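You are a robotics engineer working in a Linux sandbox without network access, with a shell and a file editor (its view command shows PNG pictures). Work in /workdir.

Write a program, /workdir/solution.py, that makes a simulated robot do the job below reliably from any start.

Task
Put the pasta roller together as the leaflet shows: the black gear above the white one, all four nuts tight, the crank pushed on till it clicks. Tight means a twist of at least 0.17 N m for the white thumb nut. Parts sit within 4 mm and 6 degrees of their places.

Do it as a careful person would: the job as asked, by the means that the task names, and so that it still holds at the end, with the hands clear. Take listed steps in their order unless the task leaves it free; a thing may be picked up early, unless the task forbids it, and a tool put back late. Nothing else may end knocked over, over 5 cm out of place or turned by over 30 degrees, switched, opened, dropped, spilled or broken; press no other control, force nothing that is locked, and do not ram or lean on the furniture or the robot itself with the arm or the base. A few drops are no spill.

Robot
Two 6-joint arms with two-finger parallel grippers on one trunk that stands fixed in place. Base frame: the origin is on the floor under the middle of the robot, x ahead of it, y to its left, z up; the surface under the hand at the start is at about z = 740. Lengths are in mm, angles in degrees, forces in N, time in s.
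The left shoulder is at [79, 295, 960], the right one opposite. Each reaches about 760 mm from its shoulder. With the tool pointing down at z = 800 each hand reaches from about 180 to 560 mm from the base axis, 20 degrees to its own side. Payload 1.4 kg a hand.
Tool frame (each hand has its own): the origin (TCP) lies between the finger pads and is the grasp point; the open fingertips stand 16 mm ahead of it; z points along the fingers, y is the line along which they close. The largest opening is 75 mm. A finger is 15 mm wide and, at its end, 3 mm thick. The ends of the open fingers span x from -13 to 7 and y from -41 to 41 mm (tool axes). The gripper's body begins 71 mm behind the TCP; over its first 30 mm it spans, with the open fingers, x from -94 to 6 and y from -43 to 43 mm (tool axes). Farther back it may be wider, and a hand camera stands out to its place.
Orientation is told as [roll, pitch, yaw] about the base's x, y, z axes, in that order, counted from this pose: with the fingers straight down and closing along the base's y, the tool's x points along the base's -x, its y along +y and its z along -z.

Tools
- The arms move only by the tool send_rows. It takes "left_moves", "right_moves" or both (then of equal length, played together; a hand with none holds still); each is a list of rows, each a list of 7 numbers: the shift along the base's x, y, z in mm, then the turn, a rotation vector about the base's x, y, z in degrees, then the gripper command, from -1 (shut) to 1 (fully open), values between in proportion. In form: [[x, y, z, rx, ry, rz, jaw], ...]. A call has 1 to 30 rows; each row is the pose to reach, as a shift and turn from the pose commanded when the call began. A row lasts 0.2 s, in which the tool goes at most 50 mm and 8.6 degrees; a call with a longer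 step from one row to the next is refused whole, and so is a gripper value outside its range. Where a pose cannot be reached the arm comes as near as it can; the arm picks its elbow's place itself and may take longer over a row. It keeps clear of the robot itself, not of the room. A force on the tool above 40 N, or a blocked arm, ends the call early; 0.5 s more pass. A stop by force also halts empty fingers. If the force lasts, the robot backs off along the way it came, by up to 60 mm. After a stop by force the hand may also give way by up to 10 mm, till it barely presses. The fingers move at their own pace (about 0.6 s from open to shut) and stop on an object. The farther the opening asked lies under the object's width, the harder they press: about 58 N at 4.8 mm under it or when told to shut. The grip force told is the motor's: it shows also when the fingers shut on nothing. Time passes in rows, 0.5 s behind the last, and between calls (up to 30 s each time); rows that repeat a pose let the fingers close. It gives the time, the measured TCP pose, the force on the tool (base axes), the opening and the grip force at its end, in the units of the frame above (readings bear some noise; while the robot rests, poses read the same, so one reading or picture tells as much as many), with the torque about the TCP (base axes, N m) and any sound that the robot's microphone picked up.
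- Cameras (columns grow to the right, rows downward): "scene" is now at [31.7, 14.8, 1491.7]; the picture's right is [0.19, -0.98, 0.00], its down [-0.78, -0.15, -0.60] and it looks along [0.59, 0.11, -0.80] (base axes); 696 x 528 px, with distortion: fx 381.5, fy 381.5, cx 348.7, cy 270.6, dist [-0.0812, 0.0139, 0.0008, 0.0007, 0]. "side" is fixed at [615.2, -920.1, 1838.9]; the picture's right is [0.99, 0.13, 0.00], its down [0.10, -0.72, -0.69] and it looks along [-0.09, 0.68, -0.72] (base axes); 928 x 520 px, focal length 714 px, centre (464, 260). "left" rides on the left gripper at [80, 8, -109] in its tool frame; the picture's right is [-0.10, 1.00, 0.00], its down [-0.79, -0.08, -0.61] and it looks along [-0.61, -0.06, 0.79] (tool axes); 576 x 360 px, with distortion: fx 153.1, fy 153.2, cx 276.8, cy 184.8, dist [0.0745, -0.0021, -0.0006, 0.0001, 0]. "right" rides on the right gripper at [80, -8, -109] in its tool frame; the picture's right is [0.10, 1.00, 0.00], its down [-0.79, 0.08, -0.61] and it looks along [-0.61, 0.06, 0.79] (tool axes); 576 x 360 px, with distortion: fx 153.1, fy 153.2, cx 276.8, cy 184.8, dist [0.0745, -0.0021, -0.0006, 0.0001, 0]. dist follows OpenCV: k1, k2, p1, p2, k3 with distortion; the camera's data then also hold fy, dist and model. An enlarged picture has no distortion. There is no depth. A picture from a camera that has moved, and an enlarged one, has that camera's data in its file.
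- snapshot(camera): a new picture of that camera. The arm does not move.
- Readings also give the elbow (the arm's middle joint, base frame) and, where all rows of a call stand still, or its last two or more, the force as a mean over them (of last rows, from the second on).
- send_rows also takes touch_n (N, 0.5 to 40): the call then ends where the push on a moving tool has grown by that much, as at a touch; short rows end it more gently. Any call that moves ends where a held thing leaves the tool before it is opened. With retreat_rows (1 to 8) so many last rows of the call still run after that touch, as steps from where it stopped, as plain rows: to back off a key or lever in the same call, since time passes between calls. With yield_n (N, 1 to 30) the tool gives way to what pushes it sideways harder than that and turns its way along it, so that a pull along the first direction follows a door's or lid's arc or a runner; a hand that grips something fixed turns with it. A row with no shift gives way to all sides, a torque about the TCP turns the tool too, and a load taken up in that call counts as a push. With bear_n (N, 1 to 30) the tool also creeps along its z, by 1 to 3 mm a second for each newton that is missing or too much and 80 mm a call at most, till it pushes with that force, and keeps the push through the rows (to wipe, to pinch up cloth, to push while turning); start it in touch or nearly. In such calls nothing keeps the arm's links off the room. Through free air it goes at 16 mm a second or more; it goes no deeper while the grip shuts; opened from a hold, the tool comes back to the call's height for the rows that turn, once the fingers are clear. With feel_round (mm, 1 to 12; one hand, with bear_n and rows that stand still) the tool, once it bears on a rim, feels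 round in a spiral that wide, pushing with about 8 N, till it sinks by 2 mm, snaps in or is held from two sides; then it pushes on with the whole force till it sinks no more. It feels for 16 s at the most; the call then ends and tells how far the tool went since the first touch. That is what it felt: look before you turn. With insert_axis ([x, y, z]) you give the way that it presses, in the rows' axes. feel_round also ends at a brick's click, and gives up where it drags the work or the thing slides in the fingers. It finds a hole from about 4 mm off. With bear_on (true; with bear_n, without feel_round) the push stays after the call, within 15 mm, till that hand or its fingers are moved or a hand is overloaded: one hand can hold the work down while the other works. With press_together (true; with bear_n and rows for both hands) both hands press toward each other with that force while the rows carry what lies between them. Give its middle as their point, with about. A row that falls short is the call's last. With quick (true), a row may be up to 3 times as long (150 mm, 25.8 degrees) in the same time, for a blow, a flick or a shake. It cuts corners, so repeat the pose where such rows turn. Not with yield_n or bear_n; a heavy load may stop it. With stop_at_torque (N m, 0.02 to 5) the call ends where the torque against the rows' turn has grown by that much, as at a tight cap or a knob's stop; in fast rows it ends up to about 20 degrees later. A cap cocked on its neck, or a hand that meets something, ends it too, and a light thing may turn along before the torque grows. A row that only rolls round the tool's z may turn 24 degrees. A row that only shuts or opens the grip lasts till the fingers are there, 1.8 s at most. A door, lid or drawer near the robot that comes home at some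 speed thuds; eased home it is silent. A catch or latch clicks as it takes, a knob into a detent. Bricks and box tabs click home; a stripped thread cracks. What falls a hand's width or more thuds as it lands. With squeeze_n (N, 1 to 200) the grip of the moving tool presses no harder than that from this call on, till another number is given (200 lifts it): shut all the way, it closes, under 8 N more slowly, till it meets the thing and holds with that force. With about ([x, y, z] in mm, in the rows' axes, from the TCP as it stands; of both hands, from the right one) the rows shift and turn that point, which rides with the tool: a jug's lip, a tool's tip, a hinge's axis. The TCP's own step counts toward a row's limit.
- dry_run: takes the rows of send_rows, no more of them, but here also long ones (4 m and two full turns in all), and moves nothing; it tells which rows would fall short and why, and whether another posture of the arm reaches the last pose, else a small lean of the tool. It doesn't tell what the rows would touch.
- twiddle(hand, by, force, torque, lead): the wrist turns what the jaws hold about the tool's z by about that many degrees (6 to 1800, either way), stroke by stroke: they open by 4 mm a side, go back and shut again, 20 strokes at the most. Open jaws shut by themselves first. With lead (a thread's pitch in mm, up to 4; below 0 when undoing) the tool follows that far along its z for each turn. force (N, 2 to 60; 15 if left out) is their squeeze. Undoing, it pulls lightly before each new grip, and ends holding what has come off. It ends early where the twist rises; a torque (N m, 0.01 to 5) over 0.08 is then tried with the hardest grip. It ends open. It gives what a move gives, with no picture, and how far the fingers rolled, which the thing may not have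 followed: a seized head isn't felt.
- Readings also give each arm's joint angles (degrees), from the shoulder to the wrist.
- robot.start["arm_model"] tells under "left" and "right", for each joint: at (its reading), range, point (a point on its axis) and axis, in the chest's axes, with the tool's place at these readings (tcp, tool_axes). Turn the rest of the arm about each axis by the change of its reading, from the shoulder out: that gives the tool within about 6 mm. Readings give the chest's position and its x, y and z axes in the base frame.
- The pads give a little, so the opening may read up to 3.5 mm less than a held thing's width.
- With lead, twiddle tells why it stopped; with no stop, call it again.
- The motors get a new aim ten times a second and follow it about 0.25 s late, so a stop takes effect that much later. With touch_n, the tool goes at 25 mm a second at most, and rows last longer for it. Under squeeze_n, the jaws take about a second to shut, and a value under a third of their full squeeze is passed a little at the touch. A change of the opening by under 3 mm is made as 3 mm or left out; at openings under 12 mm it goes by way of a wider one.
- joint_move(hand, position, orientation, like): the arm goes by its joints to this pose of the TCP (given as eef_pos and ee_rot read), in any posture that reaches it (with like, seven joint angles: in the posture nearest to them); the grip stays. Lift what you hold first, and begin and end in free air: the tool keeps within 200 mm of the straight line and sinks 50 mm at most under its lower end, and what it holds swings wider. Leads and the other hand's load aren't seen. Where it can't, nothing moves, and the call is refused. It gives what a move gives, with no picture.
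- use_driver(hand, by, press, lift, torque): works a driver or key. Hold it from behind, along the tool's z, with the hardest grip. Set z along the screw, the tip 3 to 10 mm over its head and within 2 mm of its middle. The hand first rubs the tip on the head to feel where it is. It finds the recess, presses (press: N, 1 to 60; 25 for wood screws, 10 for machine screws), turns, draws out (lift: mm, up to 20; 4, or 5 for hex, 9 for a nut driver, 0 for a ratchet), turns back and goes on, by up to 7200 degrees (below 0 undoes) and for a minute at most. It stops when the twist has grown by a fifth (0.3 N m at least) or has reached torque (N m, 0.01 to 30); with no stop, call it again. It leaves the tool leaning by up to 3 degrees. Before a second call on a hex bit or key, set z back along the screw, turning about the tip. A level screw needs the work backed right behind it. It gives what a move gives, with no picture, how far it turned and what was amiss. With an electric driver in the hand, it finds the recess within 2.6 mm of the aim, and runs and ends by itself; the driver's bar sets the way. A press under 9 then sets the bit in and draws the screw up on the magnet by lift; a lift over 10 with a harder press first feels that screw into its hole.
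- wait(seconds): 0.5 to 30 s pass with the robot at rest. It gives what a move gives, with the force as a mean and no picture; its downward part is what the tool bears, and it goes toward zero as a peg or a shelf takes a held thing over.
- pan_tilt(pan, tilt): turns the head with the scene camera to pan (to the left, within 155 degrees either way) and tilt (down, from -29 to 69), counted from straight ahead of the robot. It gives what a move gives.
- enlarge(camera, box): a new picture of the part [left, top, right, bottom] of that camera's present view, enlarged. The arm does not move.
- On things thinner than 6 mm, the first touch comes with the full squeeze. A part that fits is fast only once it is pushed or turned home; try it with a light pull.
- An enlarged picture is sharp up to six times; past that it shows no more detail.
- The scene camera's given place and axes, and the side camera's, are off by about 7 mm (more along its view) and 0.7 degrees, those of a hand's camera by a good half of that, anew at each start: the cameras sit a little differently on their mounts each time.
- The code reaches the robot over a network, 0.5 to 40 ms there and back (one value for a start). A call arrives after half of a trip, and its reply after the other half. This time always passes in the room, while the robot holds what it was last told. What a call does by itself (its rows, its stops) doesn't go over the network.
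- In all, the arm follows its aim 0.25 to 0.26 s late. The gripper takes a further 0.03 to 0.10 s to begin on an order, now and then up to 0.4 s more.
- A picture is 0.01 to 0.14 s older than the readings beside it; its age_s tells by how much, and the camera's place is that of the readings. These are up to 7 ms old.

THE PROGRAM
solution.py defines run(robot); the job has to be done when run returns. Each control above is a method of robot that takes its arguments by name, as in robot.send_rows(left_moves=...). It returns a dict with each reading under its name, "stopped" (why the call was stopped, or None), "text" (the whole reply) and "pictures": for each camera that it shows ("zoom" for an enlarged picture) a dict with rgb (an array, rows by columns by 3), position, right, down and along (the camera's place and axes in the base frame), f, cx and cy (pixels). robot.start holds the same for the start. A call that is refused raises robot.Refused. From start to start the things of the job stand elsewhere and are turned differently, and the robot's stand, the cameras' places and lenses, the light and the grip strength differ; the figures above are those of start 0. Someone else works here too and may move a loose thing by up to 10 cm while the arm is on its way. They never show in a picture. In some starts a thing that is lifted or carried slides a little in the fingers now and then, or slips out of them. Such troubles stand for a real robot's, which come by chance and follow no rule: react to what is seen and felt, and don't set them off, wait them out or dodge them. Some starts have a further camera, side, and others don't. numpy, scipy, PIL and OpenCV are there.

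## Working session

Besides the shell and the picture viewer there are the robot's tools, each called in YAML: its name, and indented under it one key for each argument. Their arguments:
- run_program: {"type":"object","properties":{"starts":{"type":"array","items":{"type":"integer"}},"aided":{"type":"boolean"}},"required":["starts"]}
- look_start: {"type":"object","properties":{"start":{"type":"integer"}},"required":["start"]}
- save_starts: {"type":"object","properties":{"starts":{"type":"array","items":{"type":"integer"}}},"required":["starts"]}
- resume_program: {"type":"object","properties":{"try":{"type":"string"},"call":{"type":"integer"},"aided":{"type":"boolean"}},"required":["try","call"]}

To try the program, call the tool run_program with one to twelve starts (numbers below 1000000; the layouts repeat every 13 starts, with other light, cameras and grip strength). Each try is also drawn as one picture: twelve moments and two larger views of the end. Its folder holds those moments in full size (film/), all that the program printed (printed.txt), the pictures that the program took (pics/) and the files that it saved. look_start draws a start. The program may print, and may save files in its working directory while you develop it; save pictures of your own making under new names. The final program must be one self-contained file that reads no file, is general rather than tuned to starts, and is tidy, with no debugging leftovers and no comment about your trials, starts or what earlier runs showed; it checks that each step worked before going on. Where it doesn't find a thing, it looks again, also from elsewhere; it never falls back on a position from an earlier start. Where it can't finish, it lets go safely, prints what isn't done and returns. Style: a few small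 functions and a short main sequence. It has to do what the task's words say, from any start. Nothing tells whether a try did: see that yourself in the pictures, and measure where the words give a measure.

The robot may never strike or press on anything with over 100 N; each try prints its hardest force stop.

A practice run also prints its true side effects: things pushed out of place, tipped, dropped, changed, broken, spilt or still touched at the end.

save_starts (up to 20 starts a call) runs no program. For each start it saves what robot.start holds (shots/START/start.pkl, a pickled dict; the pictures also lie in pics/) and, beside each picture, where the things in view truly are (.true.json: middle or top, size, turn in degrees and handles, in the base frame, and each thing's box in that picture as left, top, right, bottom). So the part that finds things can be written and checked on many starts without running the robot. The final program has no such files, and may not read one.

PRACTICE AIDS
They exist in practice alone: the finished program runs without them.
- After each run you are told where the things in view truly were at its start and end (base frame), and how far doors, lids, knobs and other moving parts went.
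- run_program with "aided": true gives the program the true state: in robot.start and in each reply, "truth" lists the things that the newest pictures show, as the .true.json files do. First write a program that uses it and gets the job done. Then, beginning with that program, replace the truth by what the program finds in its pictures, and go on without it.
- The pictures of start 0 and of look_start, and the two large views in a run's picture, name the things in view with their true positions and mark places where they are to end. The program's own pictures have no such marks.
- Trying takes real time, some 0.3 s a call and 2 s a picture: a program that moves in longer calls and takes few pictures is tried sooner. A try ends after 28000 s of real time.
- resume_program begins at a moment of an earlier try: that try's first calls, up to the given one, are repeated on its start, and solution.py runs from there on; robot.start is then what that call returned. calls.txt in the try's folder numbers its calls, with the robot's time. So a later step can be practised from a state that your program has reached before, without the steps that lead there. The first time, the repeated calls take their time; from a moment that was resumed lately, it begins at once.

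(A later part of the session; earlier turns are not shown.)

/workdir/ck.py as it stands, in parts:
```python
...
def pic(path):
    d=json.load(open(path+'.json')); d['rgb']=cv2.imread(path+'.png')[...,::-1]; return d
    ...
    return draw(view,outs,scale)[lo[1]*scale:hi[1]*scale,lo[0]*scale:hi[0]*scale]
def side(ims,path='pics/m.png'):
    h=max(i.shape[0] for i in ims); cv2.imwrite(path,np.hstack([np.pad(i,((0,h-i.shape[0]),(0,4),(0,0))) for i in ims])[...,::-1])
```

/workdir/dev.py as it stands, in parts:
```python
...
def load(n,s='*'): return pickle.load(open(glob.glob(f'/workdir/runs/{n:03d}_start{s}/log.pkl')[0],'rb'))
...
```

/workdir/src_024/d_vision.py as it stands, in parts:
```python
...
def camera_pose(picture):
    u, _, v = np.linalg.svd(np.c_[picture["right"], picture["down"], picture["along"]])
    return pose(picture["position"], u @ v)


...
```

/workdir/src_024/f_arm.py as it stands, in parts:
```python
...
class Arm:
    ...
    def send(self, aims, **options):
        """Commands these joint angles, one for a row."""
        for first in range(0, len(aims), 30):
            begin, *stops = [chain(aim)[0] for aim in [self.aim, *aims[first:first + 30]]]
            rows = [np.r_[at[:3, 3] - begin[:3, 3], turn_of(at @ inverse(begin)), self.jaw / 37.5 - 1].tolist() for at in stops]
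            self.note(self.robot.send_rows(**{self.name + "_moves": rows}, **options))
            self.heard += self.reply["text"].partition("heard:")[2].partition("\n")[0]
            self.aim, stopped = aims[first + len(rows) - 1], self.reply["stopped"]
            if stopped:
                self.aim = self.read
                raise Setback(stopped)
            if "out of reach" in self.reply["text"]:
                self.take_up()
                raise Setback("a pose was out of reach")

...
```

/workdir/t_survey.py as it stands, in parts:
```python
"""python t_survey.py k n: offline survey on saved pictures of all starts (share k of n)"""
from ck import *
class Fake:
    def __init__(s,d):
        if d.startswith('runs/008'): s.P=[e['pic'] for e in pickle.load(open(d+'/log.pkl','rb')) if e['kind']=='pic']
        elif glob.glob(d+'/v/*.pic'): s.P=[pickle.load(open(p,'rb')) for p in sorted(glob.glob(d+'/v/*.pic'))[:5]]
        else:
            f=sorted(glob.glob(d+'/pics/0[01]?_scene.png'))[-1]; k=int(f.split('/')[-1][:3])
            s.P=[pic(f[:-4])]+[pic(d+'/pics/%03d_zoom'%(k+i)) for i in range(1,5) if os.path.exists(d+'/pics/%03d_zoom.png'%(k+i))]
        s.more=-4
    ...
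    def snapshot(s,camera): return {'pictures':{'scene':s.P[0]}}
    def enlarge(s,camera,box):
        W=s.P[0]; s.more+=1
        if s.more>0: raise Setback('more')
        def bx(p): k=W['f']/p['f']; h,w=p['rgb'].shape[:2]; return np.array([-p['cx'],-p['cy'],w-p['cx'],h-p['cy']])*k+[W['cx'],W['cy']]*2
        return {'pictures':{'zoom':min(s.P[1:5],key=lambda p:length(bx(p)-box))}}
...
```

View /workdir/runs/024_start103/film.png

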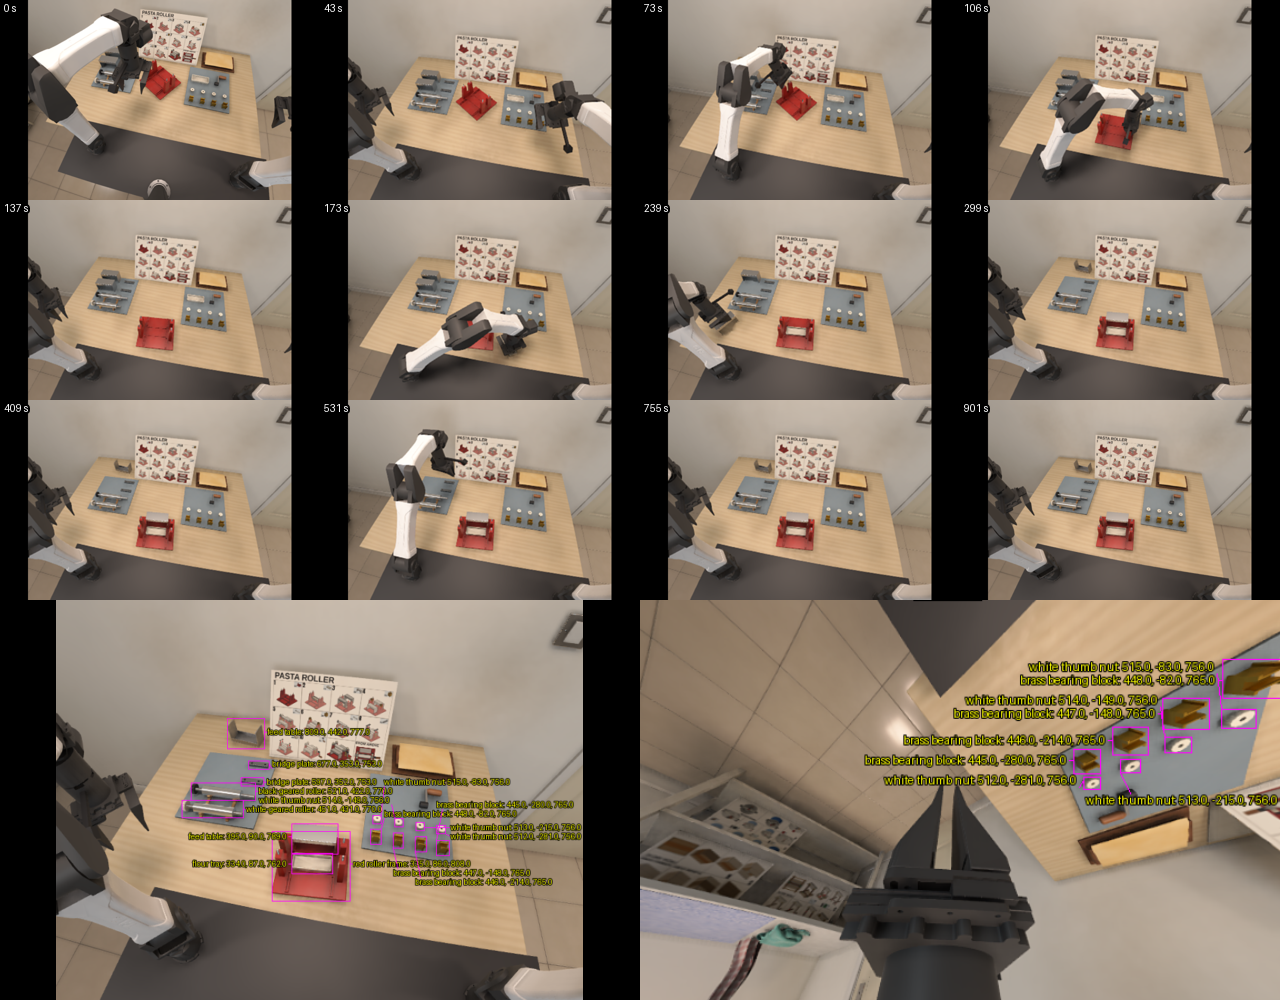

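View /workdir/runs/024_start104/film.png

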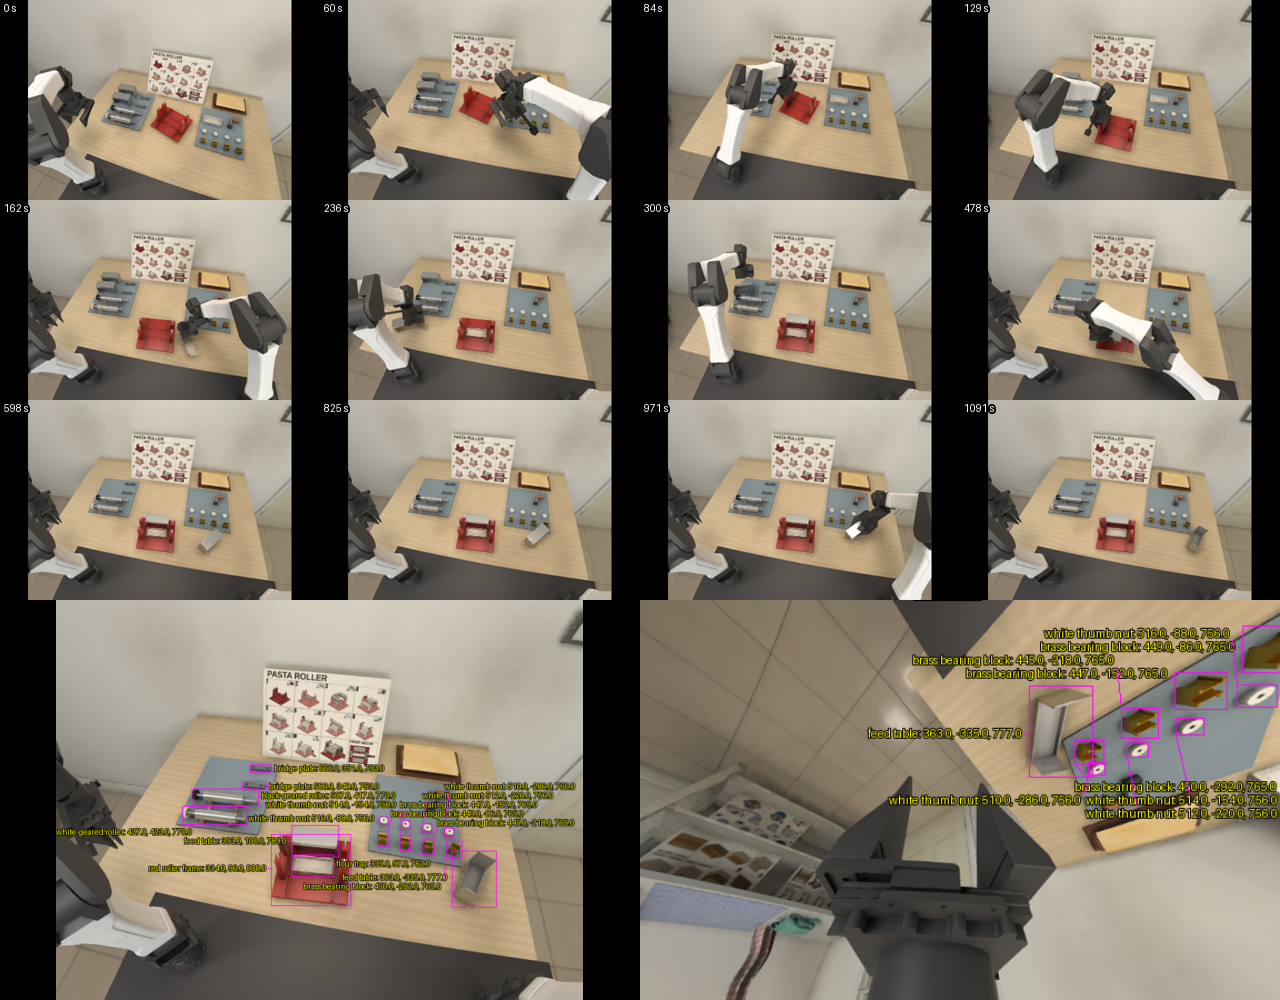

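```bash
cd /workdir; cat > cs.py <<'E'
"""python cs.py RUN START from to [cols] [h=hand only]: contact sheet of the zooms in pics/"""
import sys,glob,cv2,json,numpy as np
run,st,a,b=map(int,sys.argv[1:5]); cols=int(sys.argv[5]) if len(sys.argv)>5 else 5
W=1700//cols; H=W*5//8; T=[]
for f in sorted(glob.glob('runs/%03d_start%d/pics/*_zoom.png'%(run,st)),key=lambda f:int(f.split('/')[-1].split('_')[0])):
    k=int(f.split('/')[-1].split('_')[0])
    if a<=k<=b:
        j=json.load(open(f[:-3]+'json'))
        if 'h' in sys.argv[6:] and j['position'][2]>1400: continue
        im=cv2.resize(cv2.imread(f),(W,H),interpolation=cv2.INTER_AREA)
        cv2.putText(im,'%d %s'%(k,[int(v) for v in j['position']]),(2,12),0,.45,(0,255,0),1); T.append(im)
T+=[T[0]*0]*(-len(T)%cols)
cv2.imwrite('pics/m.png',np.vstack([np.hstack(T[i:i+cols]) for i in range(0,len(T),cols)])); print(len(T))
E
ls runs/024_start103/film; awk '$2>=215 && $2<=305' runs/024_start103/calls.txt | tr '\n' ';' | sed 's/send_rows/r/g; s/ s / /g'; python cs.py 24 103 130 215 5 h
```

```text
00_0s.png
01_43s.png
02_73s.png
03_106s.png
04_137s.png
05_173s.png
06_239s.png
07_299s.png
08_409s.png
09_531s.png
10_755s.png
11_901s.png
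112 215.5 r;113 217.8 r;114 220.1 r;115 221.5 r;116 226.8 r;117 228.5 r;118 229.2 r;119 230.4 r;120 232.0 r;121 233.0 wait;122 233.0 enlarge;123 239.4 r;124 240.4 wait;125 240.4 enlarge;126 242.7 r;127 244.1 r;128 251.4 r;129 254.5 r;130 255.5 wait;131 255.5 enlarge;132 257.8 r;133 259.3 r;134 261.0 r;135 262.3 r;136 263.1 r;137 264.3 r;138 265.6 r;139 268.4 r;140 269.4 wait;141 269.4 enlarge;142 278.4 r;143 279.4 wait;144 279.4 enlarge;145 282.1 r;146 284.2 r;147 285.7 r;148 288.0 r;149 289.0 wait;150 289.7 joint_move;151 294.8 r;152 295.8 wait;153 296.5 joint_move;154 298.0 r;155 298.0 enlarge;156 298.2 enlarge;157 298.4 enlarge;158 298.8 enlarge;159 299.1 enlarge;160 299.3 enlarge;10
```

View /workdir/pics/m.png

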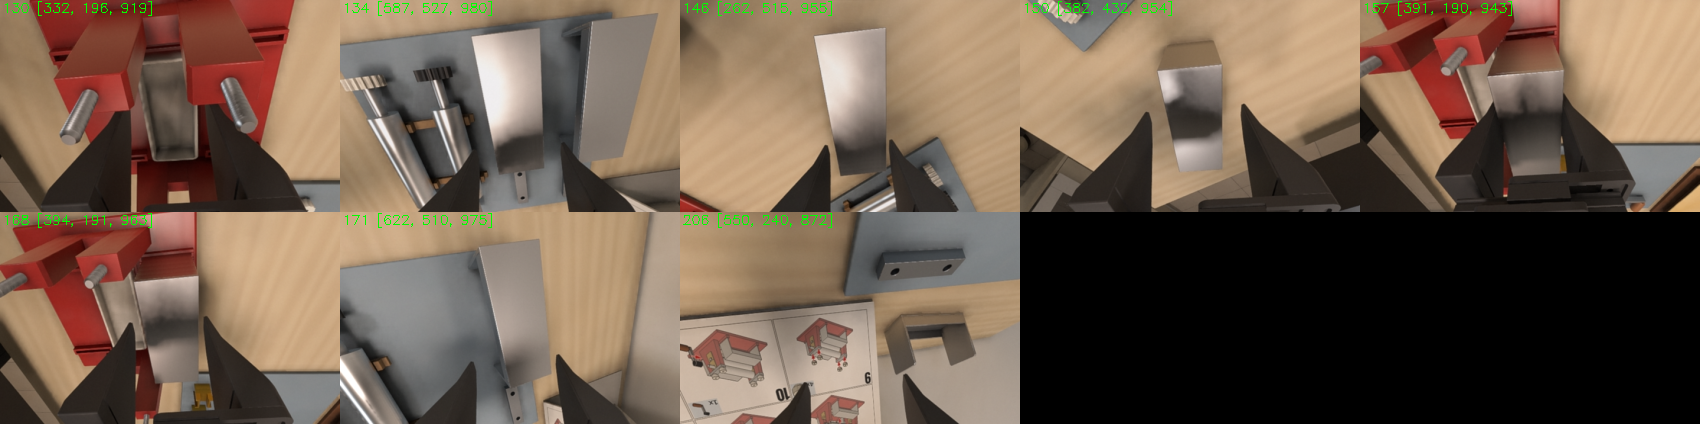

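```bash
cd /workdir && awk '$2>=290 && $2<=1100' runs/024_start104/calls.txt | awk '{n=$4; sub("send_rows","r",n); sub("enlarge","E",n); sub("joint_move","J",n); sub("wait","w",n); if(n=="E"&&p=="E"){printf "E"} else printf " %s:%d%s",$1,$2,n; p=n}'; echo; python cs.py 24 104 170 700 6 h
```

```text
 145:291r 146:293r 147:294r 148:298r 149:299w 150:300J 151:305r 152:306w 153:306J 154:308r 155:308EEEEEEE 162:337r 163:338w 164:338E 165:341r 166:343r 167:345r 168:346r 169:353r 170:355r 171:355r 172:357r 173:358r 174:359w 175:359E 176:395r 177:396w 178:396E 179:399r 180:401r 181:402r 182:409r 183:411r 184:412r 185:413r 186:414r 187:416r 188:417w 189:417E 190:422r 191:426r 192:427w 193:427E 194:428w 195:429J 196:430r 197:431w 198:432J 199:436r 200:436EEEEEEEE 208:456r 209:458w 210:458E 211:460r 212:461r 213:468r 214:469r 215:470w 216:471E 217:477r 218:478r 219:482r 220:485r 221:488r 222:489w 223:489E 224:494r 225:497r 226:499r 227:502r 228:503w 229:503E 230:506r 231:508r 232:511r 233:514r 234:515w 235:515E 236:518r 237:521r 238:524r 239:527r 240:528w 241:528E 242:531r 243:535r 244:539r 245:543r 246:544w 247:544E 248:548r 249:552r 250:555r 251:560r 252:561w 253:562J 254:563r 255:564w 256:565J 257:572r 258:573r 259:575r 260:575r 261:577r 262:578r 263:579w 264:579E 265:583r 266:583EEEEEEEE 274:602r 275:603w 276:603E 277:605r 278:608r 279:609r 280:616r 281:617r 282:618w 283:618E 284:623r 285:627r 286:631r 287:635r 288:636w 289:636E 290:641r 291:645r 292:649r 293:653r 294:654w 295:654E 296:661r 297:664r 298:667r 299:670r 300:671w 301:671E 302:675r 303:678r 304:681r 305:685r 306:686w 307:686E 308:689r 309:692r 310:695r 311:699r 312:700w 313:700E 314:703r 315:706r 316:710r 317:713r 318:714w 319:715J 320:716r 321:717w 322:718J 323:725r 324:726r 325:728r 326:728r 327:730r 328:731r 329:732w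 330:732E 331:736r 332:736EEEEEEEE 340:767r 341:768w 342:768E 343:771r 344:772r 345:780r 346:781r 347:782w 348:782E 349:783w 350:784J 351:785r 352:786w 353:787J 354:793r 355:795r 356:796r 357:797r 358:798r 359:800r 360:801w 361:801E 362:802w 363:803J 364:804r 365:805w 366:806J 367:809r 368:809EEEEEEEEE 377:860r 378:861w 379:861E 380:863r 381:865r 382:867r 383:874r 384:875r 385:876w 386:876E 387:882r 388:886r 389:889r 390:893r 391:894w 392:894E 393:900r 394:903r 395:905r 396:908r 397:909w 398:909E 399:912r 400:915r 401:917r 402:920r 403:921w 404:921E 405:924r 406:927r 407:929r 408:932r 409:933w 410:933E 411:936r 412:939r 413:941r 414:944r 415:945w 416:945E 417:948r 418:950r 419:953r 420:956r 421:957w 422:958J 423:959r 424:960w 425:967r 426:968r 427:970r 428:971r 429:972r 430:974r 431:975w 432:975E 433:979r 434:979EEEEEEEEEEEEEEEEEE 452:1062r 453:1066r 454:1067w 455:1067E 456:1068w 457:1068E 458:1069w 459:1069E 460:1070w 461:1070E 462:1078r 463:1081r 464:1082w 465:1082E 466:1083w 467:1084J 468:1085r 469:1087w 470:1087J 471:1090r
42
```

View /workdir/pics/m.png

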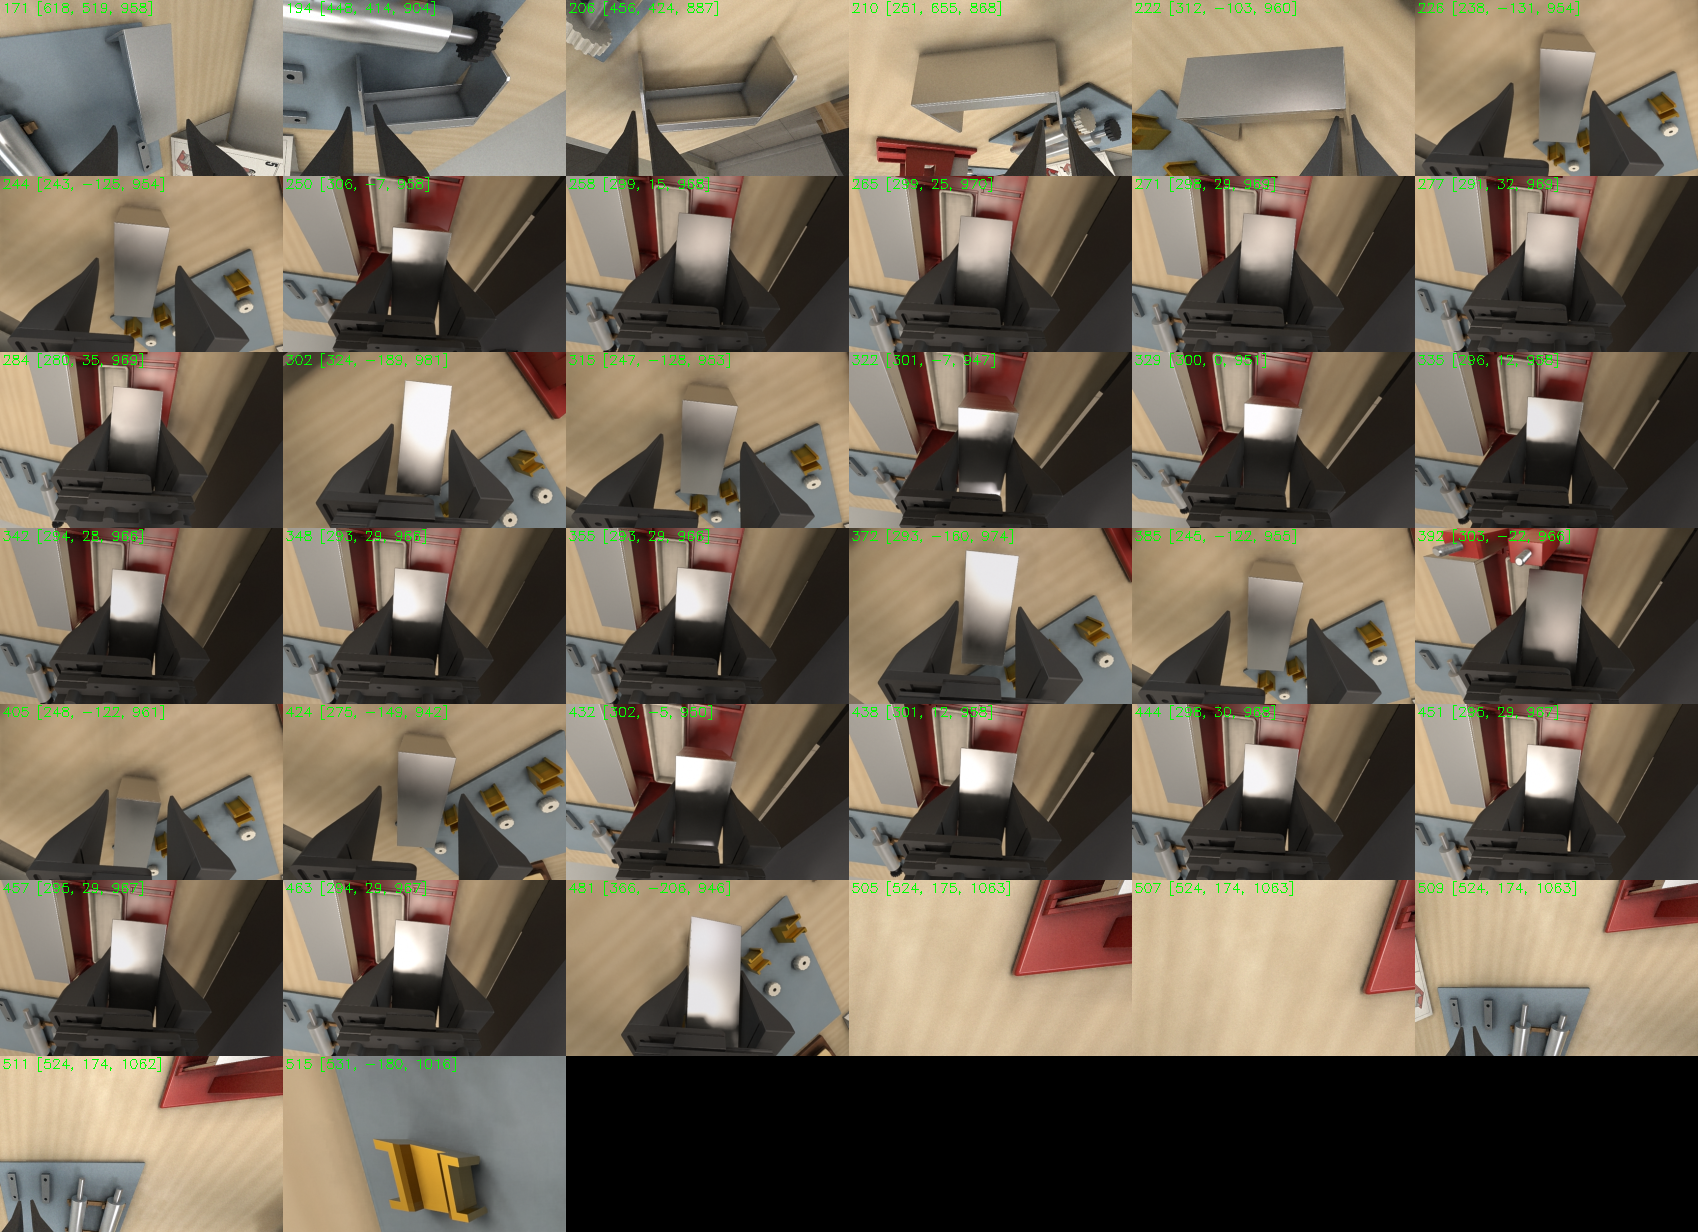

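```bash
cd /workdir && cat ck.py; python - <<'E'
import re
s=open('t_survey.py').read()
s=s.replace("s.P=[pic(f[:-4])]+[pic(d+'/pics/%03d_zoom'%(k+i)) for i in range(1,5) if os.path.exists(d+'/pics/%03d_zoom.png'%(k+i))]","s.P=[pic(f[:-4])]+[pic(d+'/pics/%03d_zoom'%(k+i)) for i in range(1,7) if os.path.exists(d+'/pics/%03d_zoom.png'%(k+i))][:4]")
open('t_survey.py','w').write(s)
E
python cs.py 24 100 12 27 4
```

```text
from dev import *
import dev
_SH = [k.shape for k in KINDS.values()] + FINGERS + [PALM, MOTOR, CAMERA_MOUNT] + [b.shape for b in FURNITURE] + [CRADLE]
def unp(path, robot=None):
    class U(pickle.Unpickler):
        def persistent_load(s, i): return robot if i == 'robot' else _SH[i] if isinstance(i, int) else getattr(dev,i)
    return U(open(path, 'rb')).load()
def pic(path):
    d=json.load(open(path+'.json')); d['rgb']=cv2.imread(path+'.png')[...,::-1]; return d
def fitof(path):
    views,seen,others,loose,st=unp(path); C=np.linalg.inv(st)
    return Fit(views,seen,{b:C[6*i:6*i+6,6*i:6*i+6] for i,b in enumerate(loose)},others[len(seen):])
def crop(view,body,outs=(),scale=3,b=12):
    p=view.project(body.vertices); lo=np.maximum(p.min(0)-b,0).astype(int); hi=(p.max(0)+b).astype(int)
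    return draw(view,outs,scale)[lo[1]*scale:hi[1]*scale,lo[0]*scale:hi[0]*scale]
def side(ims,path='pics/m.png'):
    h=max(i.shape[0] for i in ims); cv2.imwrite(path,np.hstack([np.pad(i,((0,h-i.shape[0]),(0,4),(0,0))) for i in ims])[...,::-1])
16
```

View /workdir/pics/m.png

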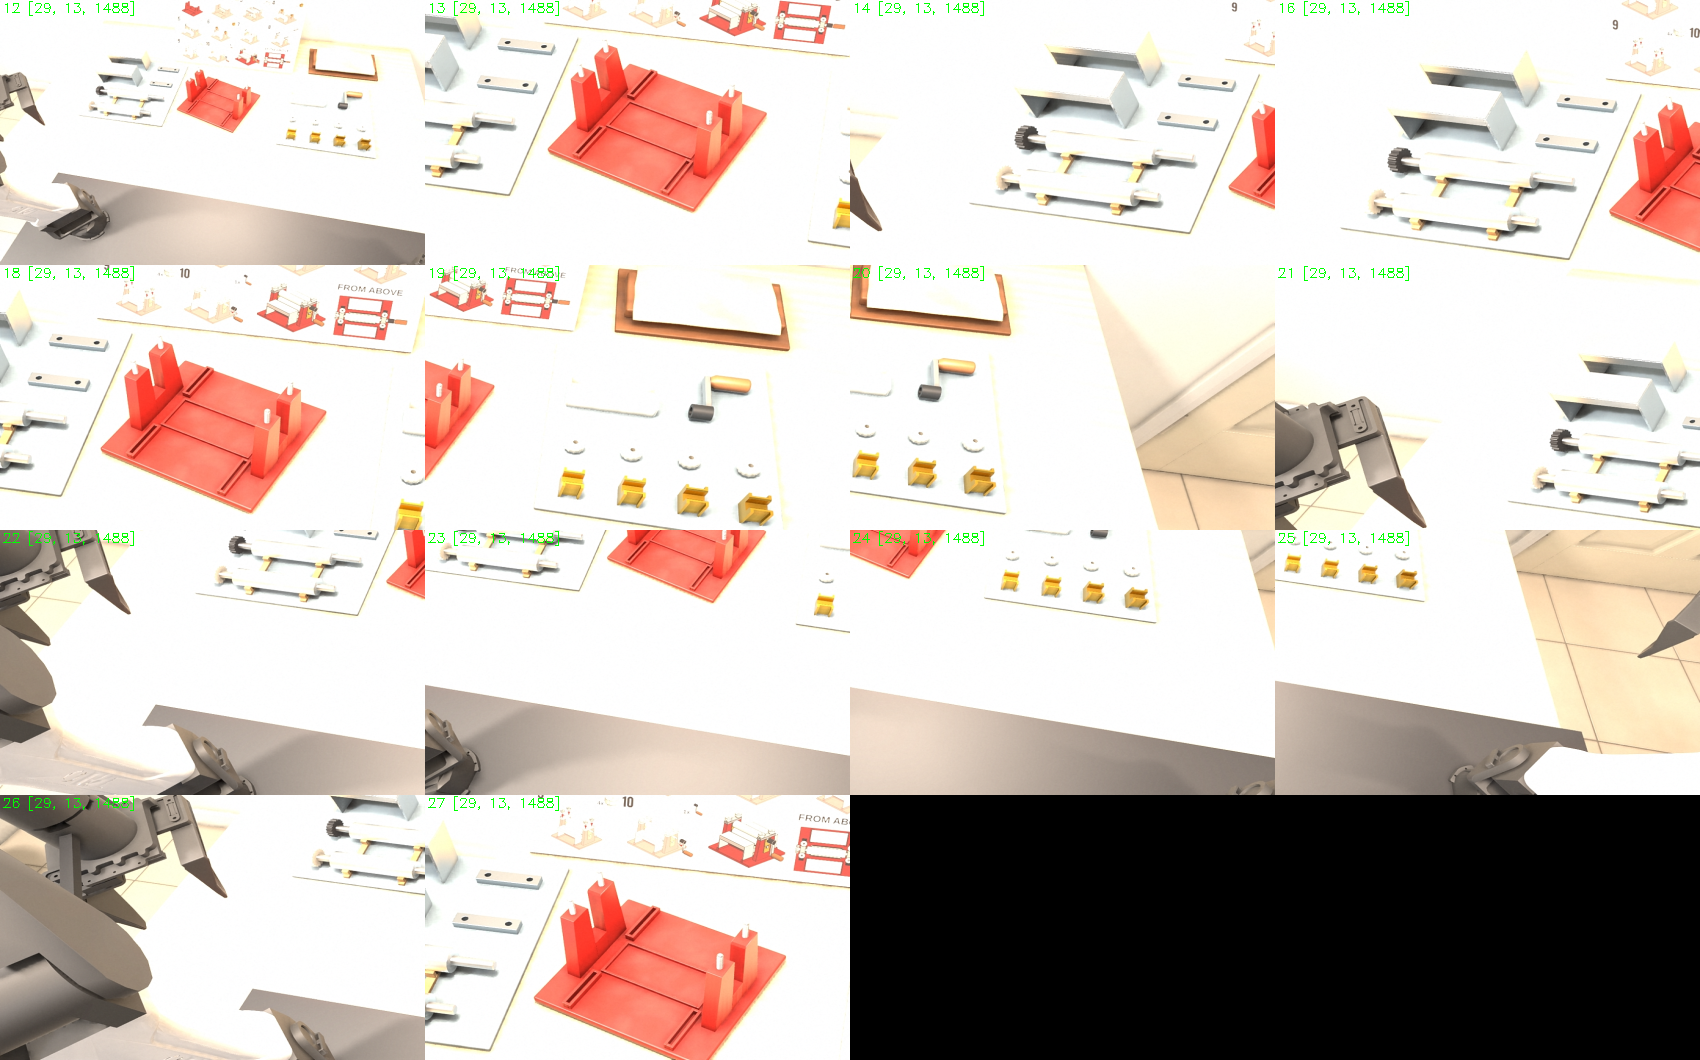

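```bash
cd /workdir && python - <<'E'
import glob,cv2,json,numpy as np
def st(f):
    im=cv2.imread(f); return '%3d/%2d'%(im.mean(),100*(im.min(2)>248).mean())
d='runs/024_start100/pics/'
print([ (f[-14:-4].split('/')[-1],st(f)) for f in sorted(glob.glob(d+'*.png'))][:60:2])
print([ (f[-12:-9],st(f)) for f in sorted(glob.glob(d+'*.png'))][-30::3])
D={}
for d in glob.glob('runs/*_start*')+glob.glob('shots/*'):
    n=int(d.split('start')[-1].split('/')[-1])
    if glob.glob(d+'/pics/000_scene.png') and (n not in D or d>D[n]) and 'resume' not in d: D[n]=d
for n in sorted(D):
    print(n,*[st(D[n]+'/pics/000_%s.png'%c) if glob.glob(D[n]+'/pics/000_%s.png'%c) else '-' for c in ('scene','left','right')],end=' | ')
ims=[cv2.resize(cv2.imread('runs/024_start100/pics/%s.png'%k),(560,380)) for k in ('000_scene','011_scene','000_side','031_zoom','035_zoom','039_zoom')]
cv2.imwrite('pics/m.png',np.vstack([np.hstack(ims[:3]),np.hstack(ims[3:])]))
E
```

```text
[('000_left', '154/ 0'), ('000_scene', '220/53'), ('004_zoom', '130/ 0'), ('011_scene', '228/61'), ('013_zoom', '229/67'), ('016_zoom', '236/75'), ('019_zoom', '238/74'), ('021_zoom', '234/72'), ('023_zoom', '225/61'), ('025_zoom', '216/43'), ('027_zoom', '223/61'), ('035_zoom', '191/ 0'), ('044_zoom', '146/ 0'), ('051_zoom', '146/ 0'), ('066_zoom', '147/ 0'), ('080_zoom', '153/ 0'), ('094_zoom', '132/ 0'), ('100_zoom', '208/ 0'), ('104_zoom', '206/ 0'), ('117_zoom', '229/61'), ('119_zoom', '243/79'), ('121_zoom', '240/67'), ('123_zoom', '240/77'), ('126_zoom', '243/80'), ('128_zoom', '236/53'), ('130_zoom', '218/57'), ('132_zoom', '224/58'), ('134_zoom', '196/45'), ('136_zoom', '217/48'), ('140_zoom', '180/36')]
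[('321', '222/54'), ('324', '196/45'), ('336', '229/61'), ('339', '245/83'), ('342', '240/77'), ('346', '243/80'), ('349', '233/73'), ('352', '224/58'), ('355', '234/71'), ('362', '182/ 0')]
0 128/ 0 137/ 0 125/ 0 | 1 134/ 0 143/ 0 123/ 0 | 2 154/ 4 145/ 0 140/ 0 | 3 132/ 0 148/ 0 112/ 0 | 4 158/ 0 122/ 0 141/ 0 | 5 155/ 0 117/ 0 160/ 0 | 6 178/ 2 144/ 0 143/ 0 | 7 129/ 0 138/ 0 115/ 0 | 8 154/ 0 153/ 0 129/ 0 | 9 183/ 1 162/ 0 162/ 0 | 10 121/ 0 126/ 0 118/ 0 | 11 147/ 0 153/ 0 134/ 0 | 12 164/ 0 168/ 0 151/ 0 | 13 159/ 0 126/ 0 125/ 0 | 14 147/ 2 153/ 0 137/ 0 | 15 153/ 0 148/ 0 150/ 0 | 17 136/ 1 151/ 0 120/ 0 | 18 143/ 1 134/ 0 130/ 0 | 19 166/ 2 160/ 0 158/ 2 | 21 151/ 0 152/ 0 134/ 0 | 22 127/ 0 167/ 0 142/ 0 | 23 152/ 0 128/ 0 150/ 0 | 24 132/ 0 122/ 0 129/ 0 | 25 148/ 0 114/ 0 144/ 0 | 26 115/ 0 153/ 0 135/ 0 | 27 141/ 2 171/ 0 124/ 0 | 28 149/ 2 155/ 0 142/ 0 | 29 148/ 0 163/ 2 145/ 0 | 30 173/ 3 141/ 0 154/ 0 | 31 155/ 0 150/ 0 156/ 0 | 32 130/ 0 154/ 0 135/ 0 | 33 133/ 0 131/ 0  99/ 0 | 34 153/ 0 133/ 0 135/ 0 | 35 127/ 0 135/ 0 126/ 0 | 40 136/ 0 126/ 0 131/ 0 | 41 170/ 1 125/ 0 120/ 0 | 42 144/ 1 150/ 0 143/ 0 | 43 160/ 0 135/ 0 164/ 0 | 44 137/ 0 123/ 0  94/ 0 | 45 171/ 0 178/ 0 143/ 0 | 46 149/ 0 132/ 0 133/ 0 | 47 131/ 0 124/ 0 140/ 0 | 48 155/ 0 154/ 0 132/ 0 | 49 147/ 1 141/ 0 136/ 0 | 50 143/ 0 145/ 0 161/ 0 | 51 162/ 0 153/ 0 123/ 0 | 52 131/ 0 134/ 0 113/ 0 | 53 139/ 0 161/ 0 132/ 0 | 54 133/ 0 178/ 0 121/ 0 | 55 153/ 1 135/ 0 119/ 0 | 56 139/ 0 129/ 0 117/ 0 | 57 142/ 1 132/ 0 147/ 0 | 58 151/ 0 110/ 0 108/ 0 | 59 153/ 0 175/ 0 140/ 0 | 100 220/53 154/ 0 136/ 0 | 101 157/ 0 124/ 0 127/ 0 | 102 125/ 0 124/ 0 137/ 0 | 103 136/ 2 125/ 0 117/ 0 | 104 148/ 0 135/ 0 124/ 0 | 105 156/ 0 166/ 0 167/ 0 | 106 138/ 0 131/ 0 102/ 0 | 107 139/ 0 130/ 0 112/ 0 |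 108 146/ 0 132/ 0 148/ 0 | 109 123/ 0 132/ 0 120/ 0 | 110 155/ 2 182/ 0 146/ 0 | 111 149/ 0 114/ 0 146/ 0 | 
```

View /workdir/pics/m.png

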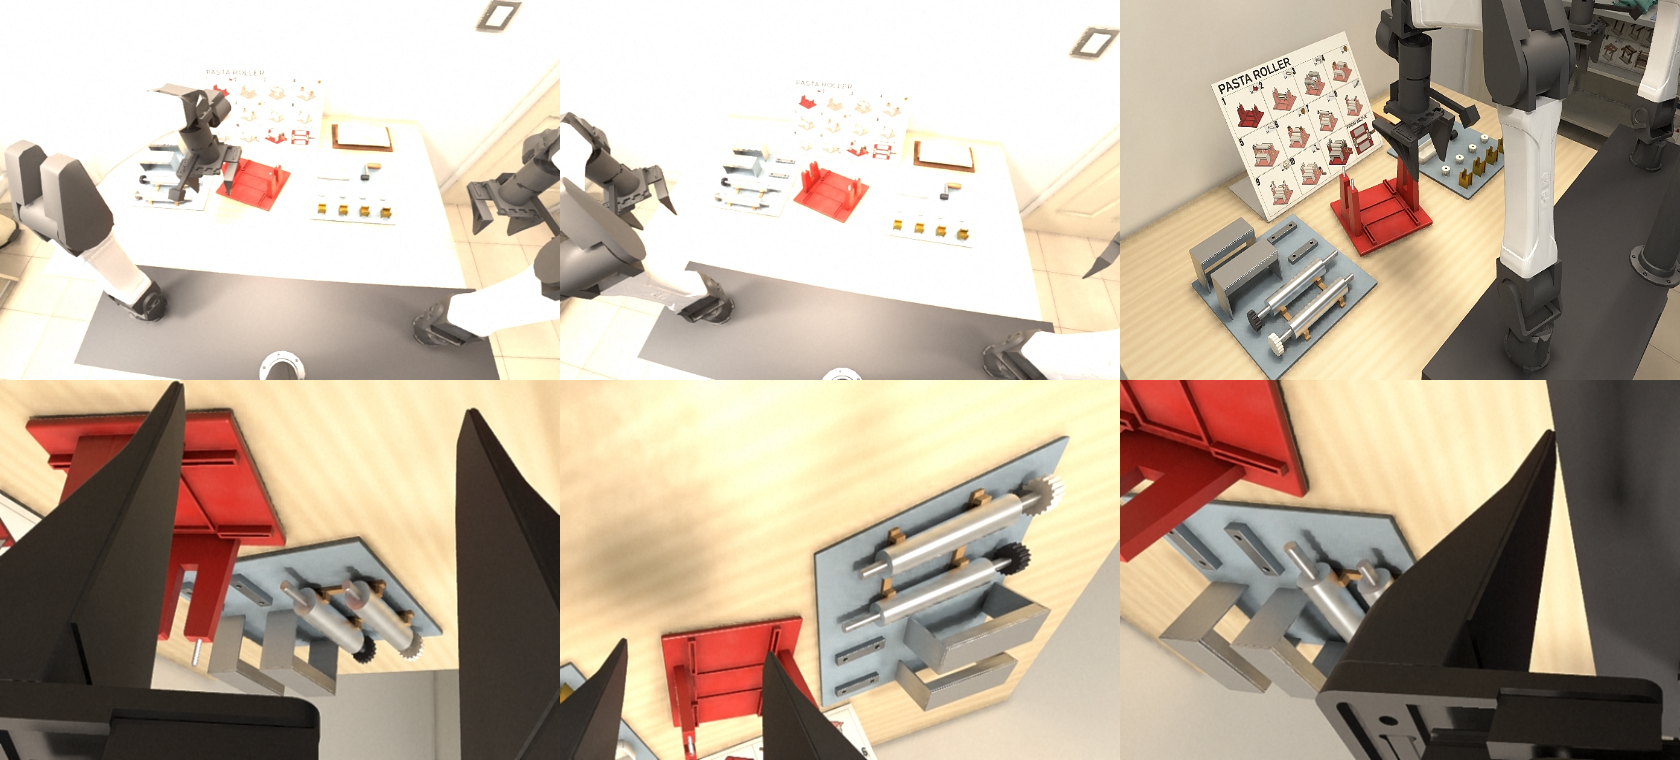

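```bash
cd /workdir && for s in 51 52 53 54 55 56 57 58 59; do echo "== $s"; W=200 ./lg 23 $s 0 400 | awk '/STEP 4$/{f=1} f&&n<9{print;n++}' | grep -v STEP; done; grep -h "TEXT" runs/02[0-3]_*/log.txt | grep -i -E "left the|slip|leaves|thud" | cut -c1-220 | head -20
```

```text
== 51
141 288s plan feed table [685 487 785] 'left' 50 [-25. 0. 66] [0.19 -0.41 -0.89] 'q' [9. 74. 33. 45. 8. -105] 'to' [310. 500. 740] [18. 23. 128. 15. 25. -55] cost 96
142 298s go l 21 [664 451 863] err [-3.4 1.3 -12.3] w 74.5 F [3 1 1] M -0.03
144 299s fit left feed table f277 score 0.68/0.72 [0.85 0.19 2.03 0.09 -0.27 0.3] [-0.27 -1.01 0 -0 -0 -0.23]
145 302s go l 9 [686 462 814] err [-0.3 -0.8 -5.5] w 74.5 F [2 -0 0] M 0.03
146 304s go l 8 [687 463 817] err [0.3 -1.9 -8] w 74.5 F [-8 -2 0] M 0.02
147 306s go l 8 [686 464 820] err [0.6 -1.1 -3.5] w 74.5 F [-8 -1 -1] M 0.04
148 308s grip l 0 51.7 57.1
149 314s go l 25 [331 487 822] err [1.8 0.5 -1.8] w 51.7 F [1 0 2] M -0.05
== 52
140 284s plan feed table [660 496 785] 'left' 50 [-25. 0. 66] [0.09 -0.5  -0.86] 'q' [10. 74. 35. 45. 1. -107] 'to' [320. 300. 740] [-14. 42. 96. 60. 26. 9] cost 112
141 293s go l 20 [631 464 866] err [-1.7 0.6 -4.9] w 74.5 F [5 2 1] M 0.04
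143 294s fit left feed table f283 score 0.73/0.79 [-0.21 -0.41 1.43 -0.03 -0.15 0.17] [0.1 -0.33 0 -0 0 -0.15]
144 297s go l 10 [661 471 814] err [0.6 -0.9 5.1] w 74.5 F [2 1 2] M 0.03
145 299s go l 9 [661 472 811] err [-3.9 -1.6 -5.4] w 74.5 F [-5 -1 1] M 0.02
146 302s go l 9 [664 472 814] err [-1.5 -0.6 -1.5] w 74.5 F [-1 -1 1] M 0.01
147 303s grip l 0 50.3 57.6
148 310s go l 29 [343 301 819] err [1.2 -1.7 0.3] w 50.3 F [-1 -1 -1] M 0.01
== 53
128 262s plan feed table [674 486 785] 'left' 50 [-25. 0. 66] [0.19 -0.41 -0.89] 'q' [8. 71. 39. 45. 10. -106] 'to' [310. 500. 740] [16. 24. 127. 19. 28. -54] cost 93
129 272s go l 21 [651 450 864] err [-1.4 0.8 -2.6] w 73.7 F [2 0 2] M 0.02
131 273s fit left feed table f289 score 0.11/0.45 [0.14 -0.69 1.75 -0.16 -0.2 0.14] [-2.25 3.69 -0.01 -0 -0 -0.83]
131 273s SETBACK the feed table does not show where it was
134 279s go l 17 [224 455 1011] err [0.6 -2.5 0.5] w 73.7 F [1 2 1] M 0.0
137 282s go r 5 [206 -469 1009] err [-0.2 1.6 -0.8] w 10.1 F [0 -1 1] M -0.01
144 282s found feed table [584 471 785 0 -0 86 75]
145 282s found feed table [584 471 785 0 -0 86 74]
== 54
128 265s plan feed table [668 463 785] 'left' 50 [-25. 0. 66] [0.1  -0.31 -0.95] 'q' [8. 64. 47. 44. 4. -106] 'to' [310. 500. 740] [22. 17. 131. 15. 17. -58] cost 67
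129 274s go l 21 [652 432 861] err [-4.8 0.4 -15.5] w 73.6 F [1 -0 0] M 0.03
131 274s fit left feed table f260 score 0.83/0.75 [-3.47 -0.39 0.84 -0.29 -0.14 0.64] [-0.71 -0.66 -0.01 -0 -0 -0.6]
132 277s go l 9 [668 438 814] err [5.4 -1.5 1.6] w 73.6 F [-11 -2 0] M 0.03
133 279s go l 8 [665 438 812] err [4.2 0 0.8] w 73.6 F [-7 -1 -1] M 0.0
134 281s grip l 0 52.5 58.1
135 286s go l 24 [329 489 820] err [-1.7 0.2 -0.8] w 52.5 F [1 0 1] M 0.0
136 288s go l 7 [330 489 804] err [-4.8 -2.4 2.6] w 52.5 F [-2 -2 6] M -0.08
== 55
143 288s plan feed table [674 430 785] 'left' 50 [-25. 0. 66] [0.2  -0.31 -0.93] 'q' [4. 73. 34. 53. 7. -102] 'to' [310. 500. 740] [19. 27. 121. 25. 21. -51] cost 78
144 298s go l 20 [656 397 861] err [-3.4 -0.3 -5.3] w 73.5 F [-5 -1 1] M 0.05
146 298s fit left feed table f275 score 0.72/0.71 [-5.12 -1.1 1.48 -0.54 -0.46 0.2] [0.32 -0.24 -0.01 -0 -0 -0.13]
147 301s go l 9 [672 406 814] err [-0.4 -0.8 -2.2] w 73.5 F [-10 -1 0] M -0.02
148 302s grip l 0 51.7 54.9
149 308s go l 24 [331 488 820] err [-0.8 -0.4 -0.6] w 51.7 F [-0 0 1] M -0.02
150 310s go l 7 [332 488 803] err [-2.4 -1.6 1.7] w 51.7 F [0 0 5] M 0.02
153 314s go l 5 [331 471 848] err [0.4 0.3 -0.8] w 58.7 F [-1 0 -2] M -0.06
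== 56
129 266s plan feed table [667 486 785] 'left' 50 [-25. 0. 66] [0.19 -0.41 -0.89] 'q' [8. 72. 37. 46. 7. -103] 'to' [310. 500. 740] [16. 15. 143. 1. 16. -82] cost 95
130 276s go l 20 [644 450 863] err [-3.6 0.2 -6] w 74.6 F [1 -0 1] M -0.02
132 277s fit left feed table f280 score 0.65/0.70 [-0.84 -0.36 2.05 -0.16 -0.24 0.28] [-0.3 -0.26 -0.01 -0 -0 -0.18]
133 280s go l 10 [666 461 814] err [0.7 0.3 -0.5] w 74.6 F [-6 -1 1] M 0.03
134 282s grip l 0 51.8 50.7
135 287s go l 25 [322 478 820] err [-3.2 -0.3 -1.5] w 51.8 F [-0 0 1] M 0.01
136 289s go l 8 [323 478 804] err [-2.4 0.5 3.1] w 51.8 F [-2 0 6] M -0.03
139 293s go l 5 [309 462 848] err [-0.6 -0.4 0.8] w 58.7 F [0 1 -3] M -0.05
== 57
130 270s plan feed table [671 483 785] 'left' 50 [-25. 0. 66] [0.19 -0.41 -0.89] 'q' [8. 69. 43. 41. 8. -102] 'to' [320. 300. 740] [-12. 39. 102. 54. 23. 14] cost 90
131 281s go l 21 [648 448 863] err [-1.9 -1.1 -8.8] w 73.6 F [2 -1 1] M 0.0
133 282s fit left feed table f277 score 0.61/0.67 [-1 0.05 1.9 -0.07 -0.3 0.12] [0.07 -0.08 -0.01 -0 0 -0.08]
134 285s go l 9 [670 458 814] err [-1.1 -1.3 -4.6] w 73.6 F [-8 -2 -0] M 0.03
135 287s go l 8 [671 459 817] err [-2 -0.5 -6.1] w 73.6 F [-10 -2 1] M 0.03
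136 289s go l 8 [672 459 819] err [1.2 -0.1 -3.8] w 73.6 F [-7 -2 0] M 0.01
137 291s grip l 0 50.6 52.3
138 297s go l 29 [343 299 822] err [2.4 -0.7 -1.4] w 50.6 F [3 -1 -0] M 0.0
== 58
128 256s plan feed table [662 450 785] 'left' 50 [-25. 0. 66] [0.1  -0.31 -0.95] 'q' [8. 72. 33. 55. 3. -96] 'to' [310. 500. 740] [24. 23. 125. 19. 16. -53] cost 75
129 264s go l 20 [647 419 861] err [-0.8 2.3 -2.8] w 73.5 F [-7 -0 -1] M 0.01
131 265s fit left feed table f283 score 0.65/0.63 [0.09 0.35 -0.11 0.24 0.34 0.3] [0.48 -0.97 0.01 0 0 -0.09]
132 268s go l 8 [663 425 814] err [3.3 -0 -2.4] w 73.5 F [-9 -2 -1] M 0.06
133 270s go l 8 [661 425 816] err [1.5 0.2 -2.5] w 73.5 F [-8 -1 1] M 0.03
134 271s grip l 0 51.9 49.6
135 276s go l 24 [331 488 820] err [-0.9 -1.5 -1.1] w 51.5 F [-1 -0 1] M -0.04
136 278s go l 6 [331 488 804] err [-5.1 -2.4 0.7] w 51.5 F [-1 -1 5] M 0.07
== 59
130 260s plan feed table [665 470 785] 'left' 50 [0. 0. 66] [0.29 -0.31 -0.9] 'q' [10. 74. 33. 50. 14. -101] 'to' [310. 500. 740] [25. 15. 143. 2. 17. -92] cost 83
131 270s go l 21 [650 452 864] err [-2.2 -0.7 -5.1] w 74.5 F [-2 -0 1] M 0.03
133 271s fit left feed table f295 score 0.76/0.73 [-1.07 -2.16 -0.11 -0.45 -0.22 0.07] [-0.1 0.24 -0.01 -0 -0 -0.06]
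134 274s go l 10 [665 470 814] err [5.3 -1.3 2.5] w 74.5 F [-9 -3 1] M 0.06
135 276s go l 9 [661 471 812] err [0.5 0.2 0.7] w 74.5 F [2 1 0] M 0.06
136 279s go l 9 [663 470 813] err [0.1 -0.5 -3.1] w 74.5 F [-12 -3 0] M 0.02
137 280s grip l 0 51.8 57.9
138 286s go l 26 [311 501 818] err [-4 -2 -2.1] w 51.8 F [-1 -0 0] M -0.03
498 960s TEXT send_rows stopped in row 10 (left hand): the held thing left the tool; the commanded pose is now the measured one
280 553s TEXT send_rows stopped in row 7 (right hand): the held thing left the tool; the commanded pose is now the measured one
262 518s TEXT send_rows stopped in row 7 (right hand): the held thing left the tool; the commanded pose is now the measured one
608 1387s TEXT send_rows heard: thud
171 367s TEXT send_rows stopped in row 6 (left hand): the held thing left the tool; the commanded pose is now the measured one
215 464s TEXT send_rows stopped in row 5 (right hand): the held thing left the tool; the commanded pose is now the measured one
116 262s TEXT send_rows stopped in row 6 (right hand): the held thing left the tool; the commanded pose is now the measured one
116 235s TEXT send_rows stopped in row 7 (left hand): the held thing left the tool; the commanded pose is now the measured one
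191 401s TEXT send_rows stopped in row 7 (right hand): the held thing left the tool; the commanded pose is now the measured one
717 1431s TEXT send_rows stopped in row 7 (right hand): the held thing left the tool; the commanded pose is now the measured one
```

```bash
cd /workdir && cat > solution.py <<'E'
def run(robot):
    print(robot.start["text"][:1500])
    robot.enlarge(camera="left", box=[150, 60, 420, 260])
    robot.enlarge(camera="scene", box=[170, 120, 330, 260])
    try:
        robot.snapshot(camera="side")
    except Exception as e:
        print(e)
E
```

```text
(no output)
```

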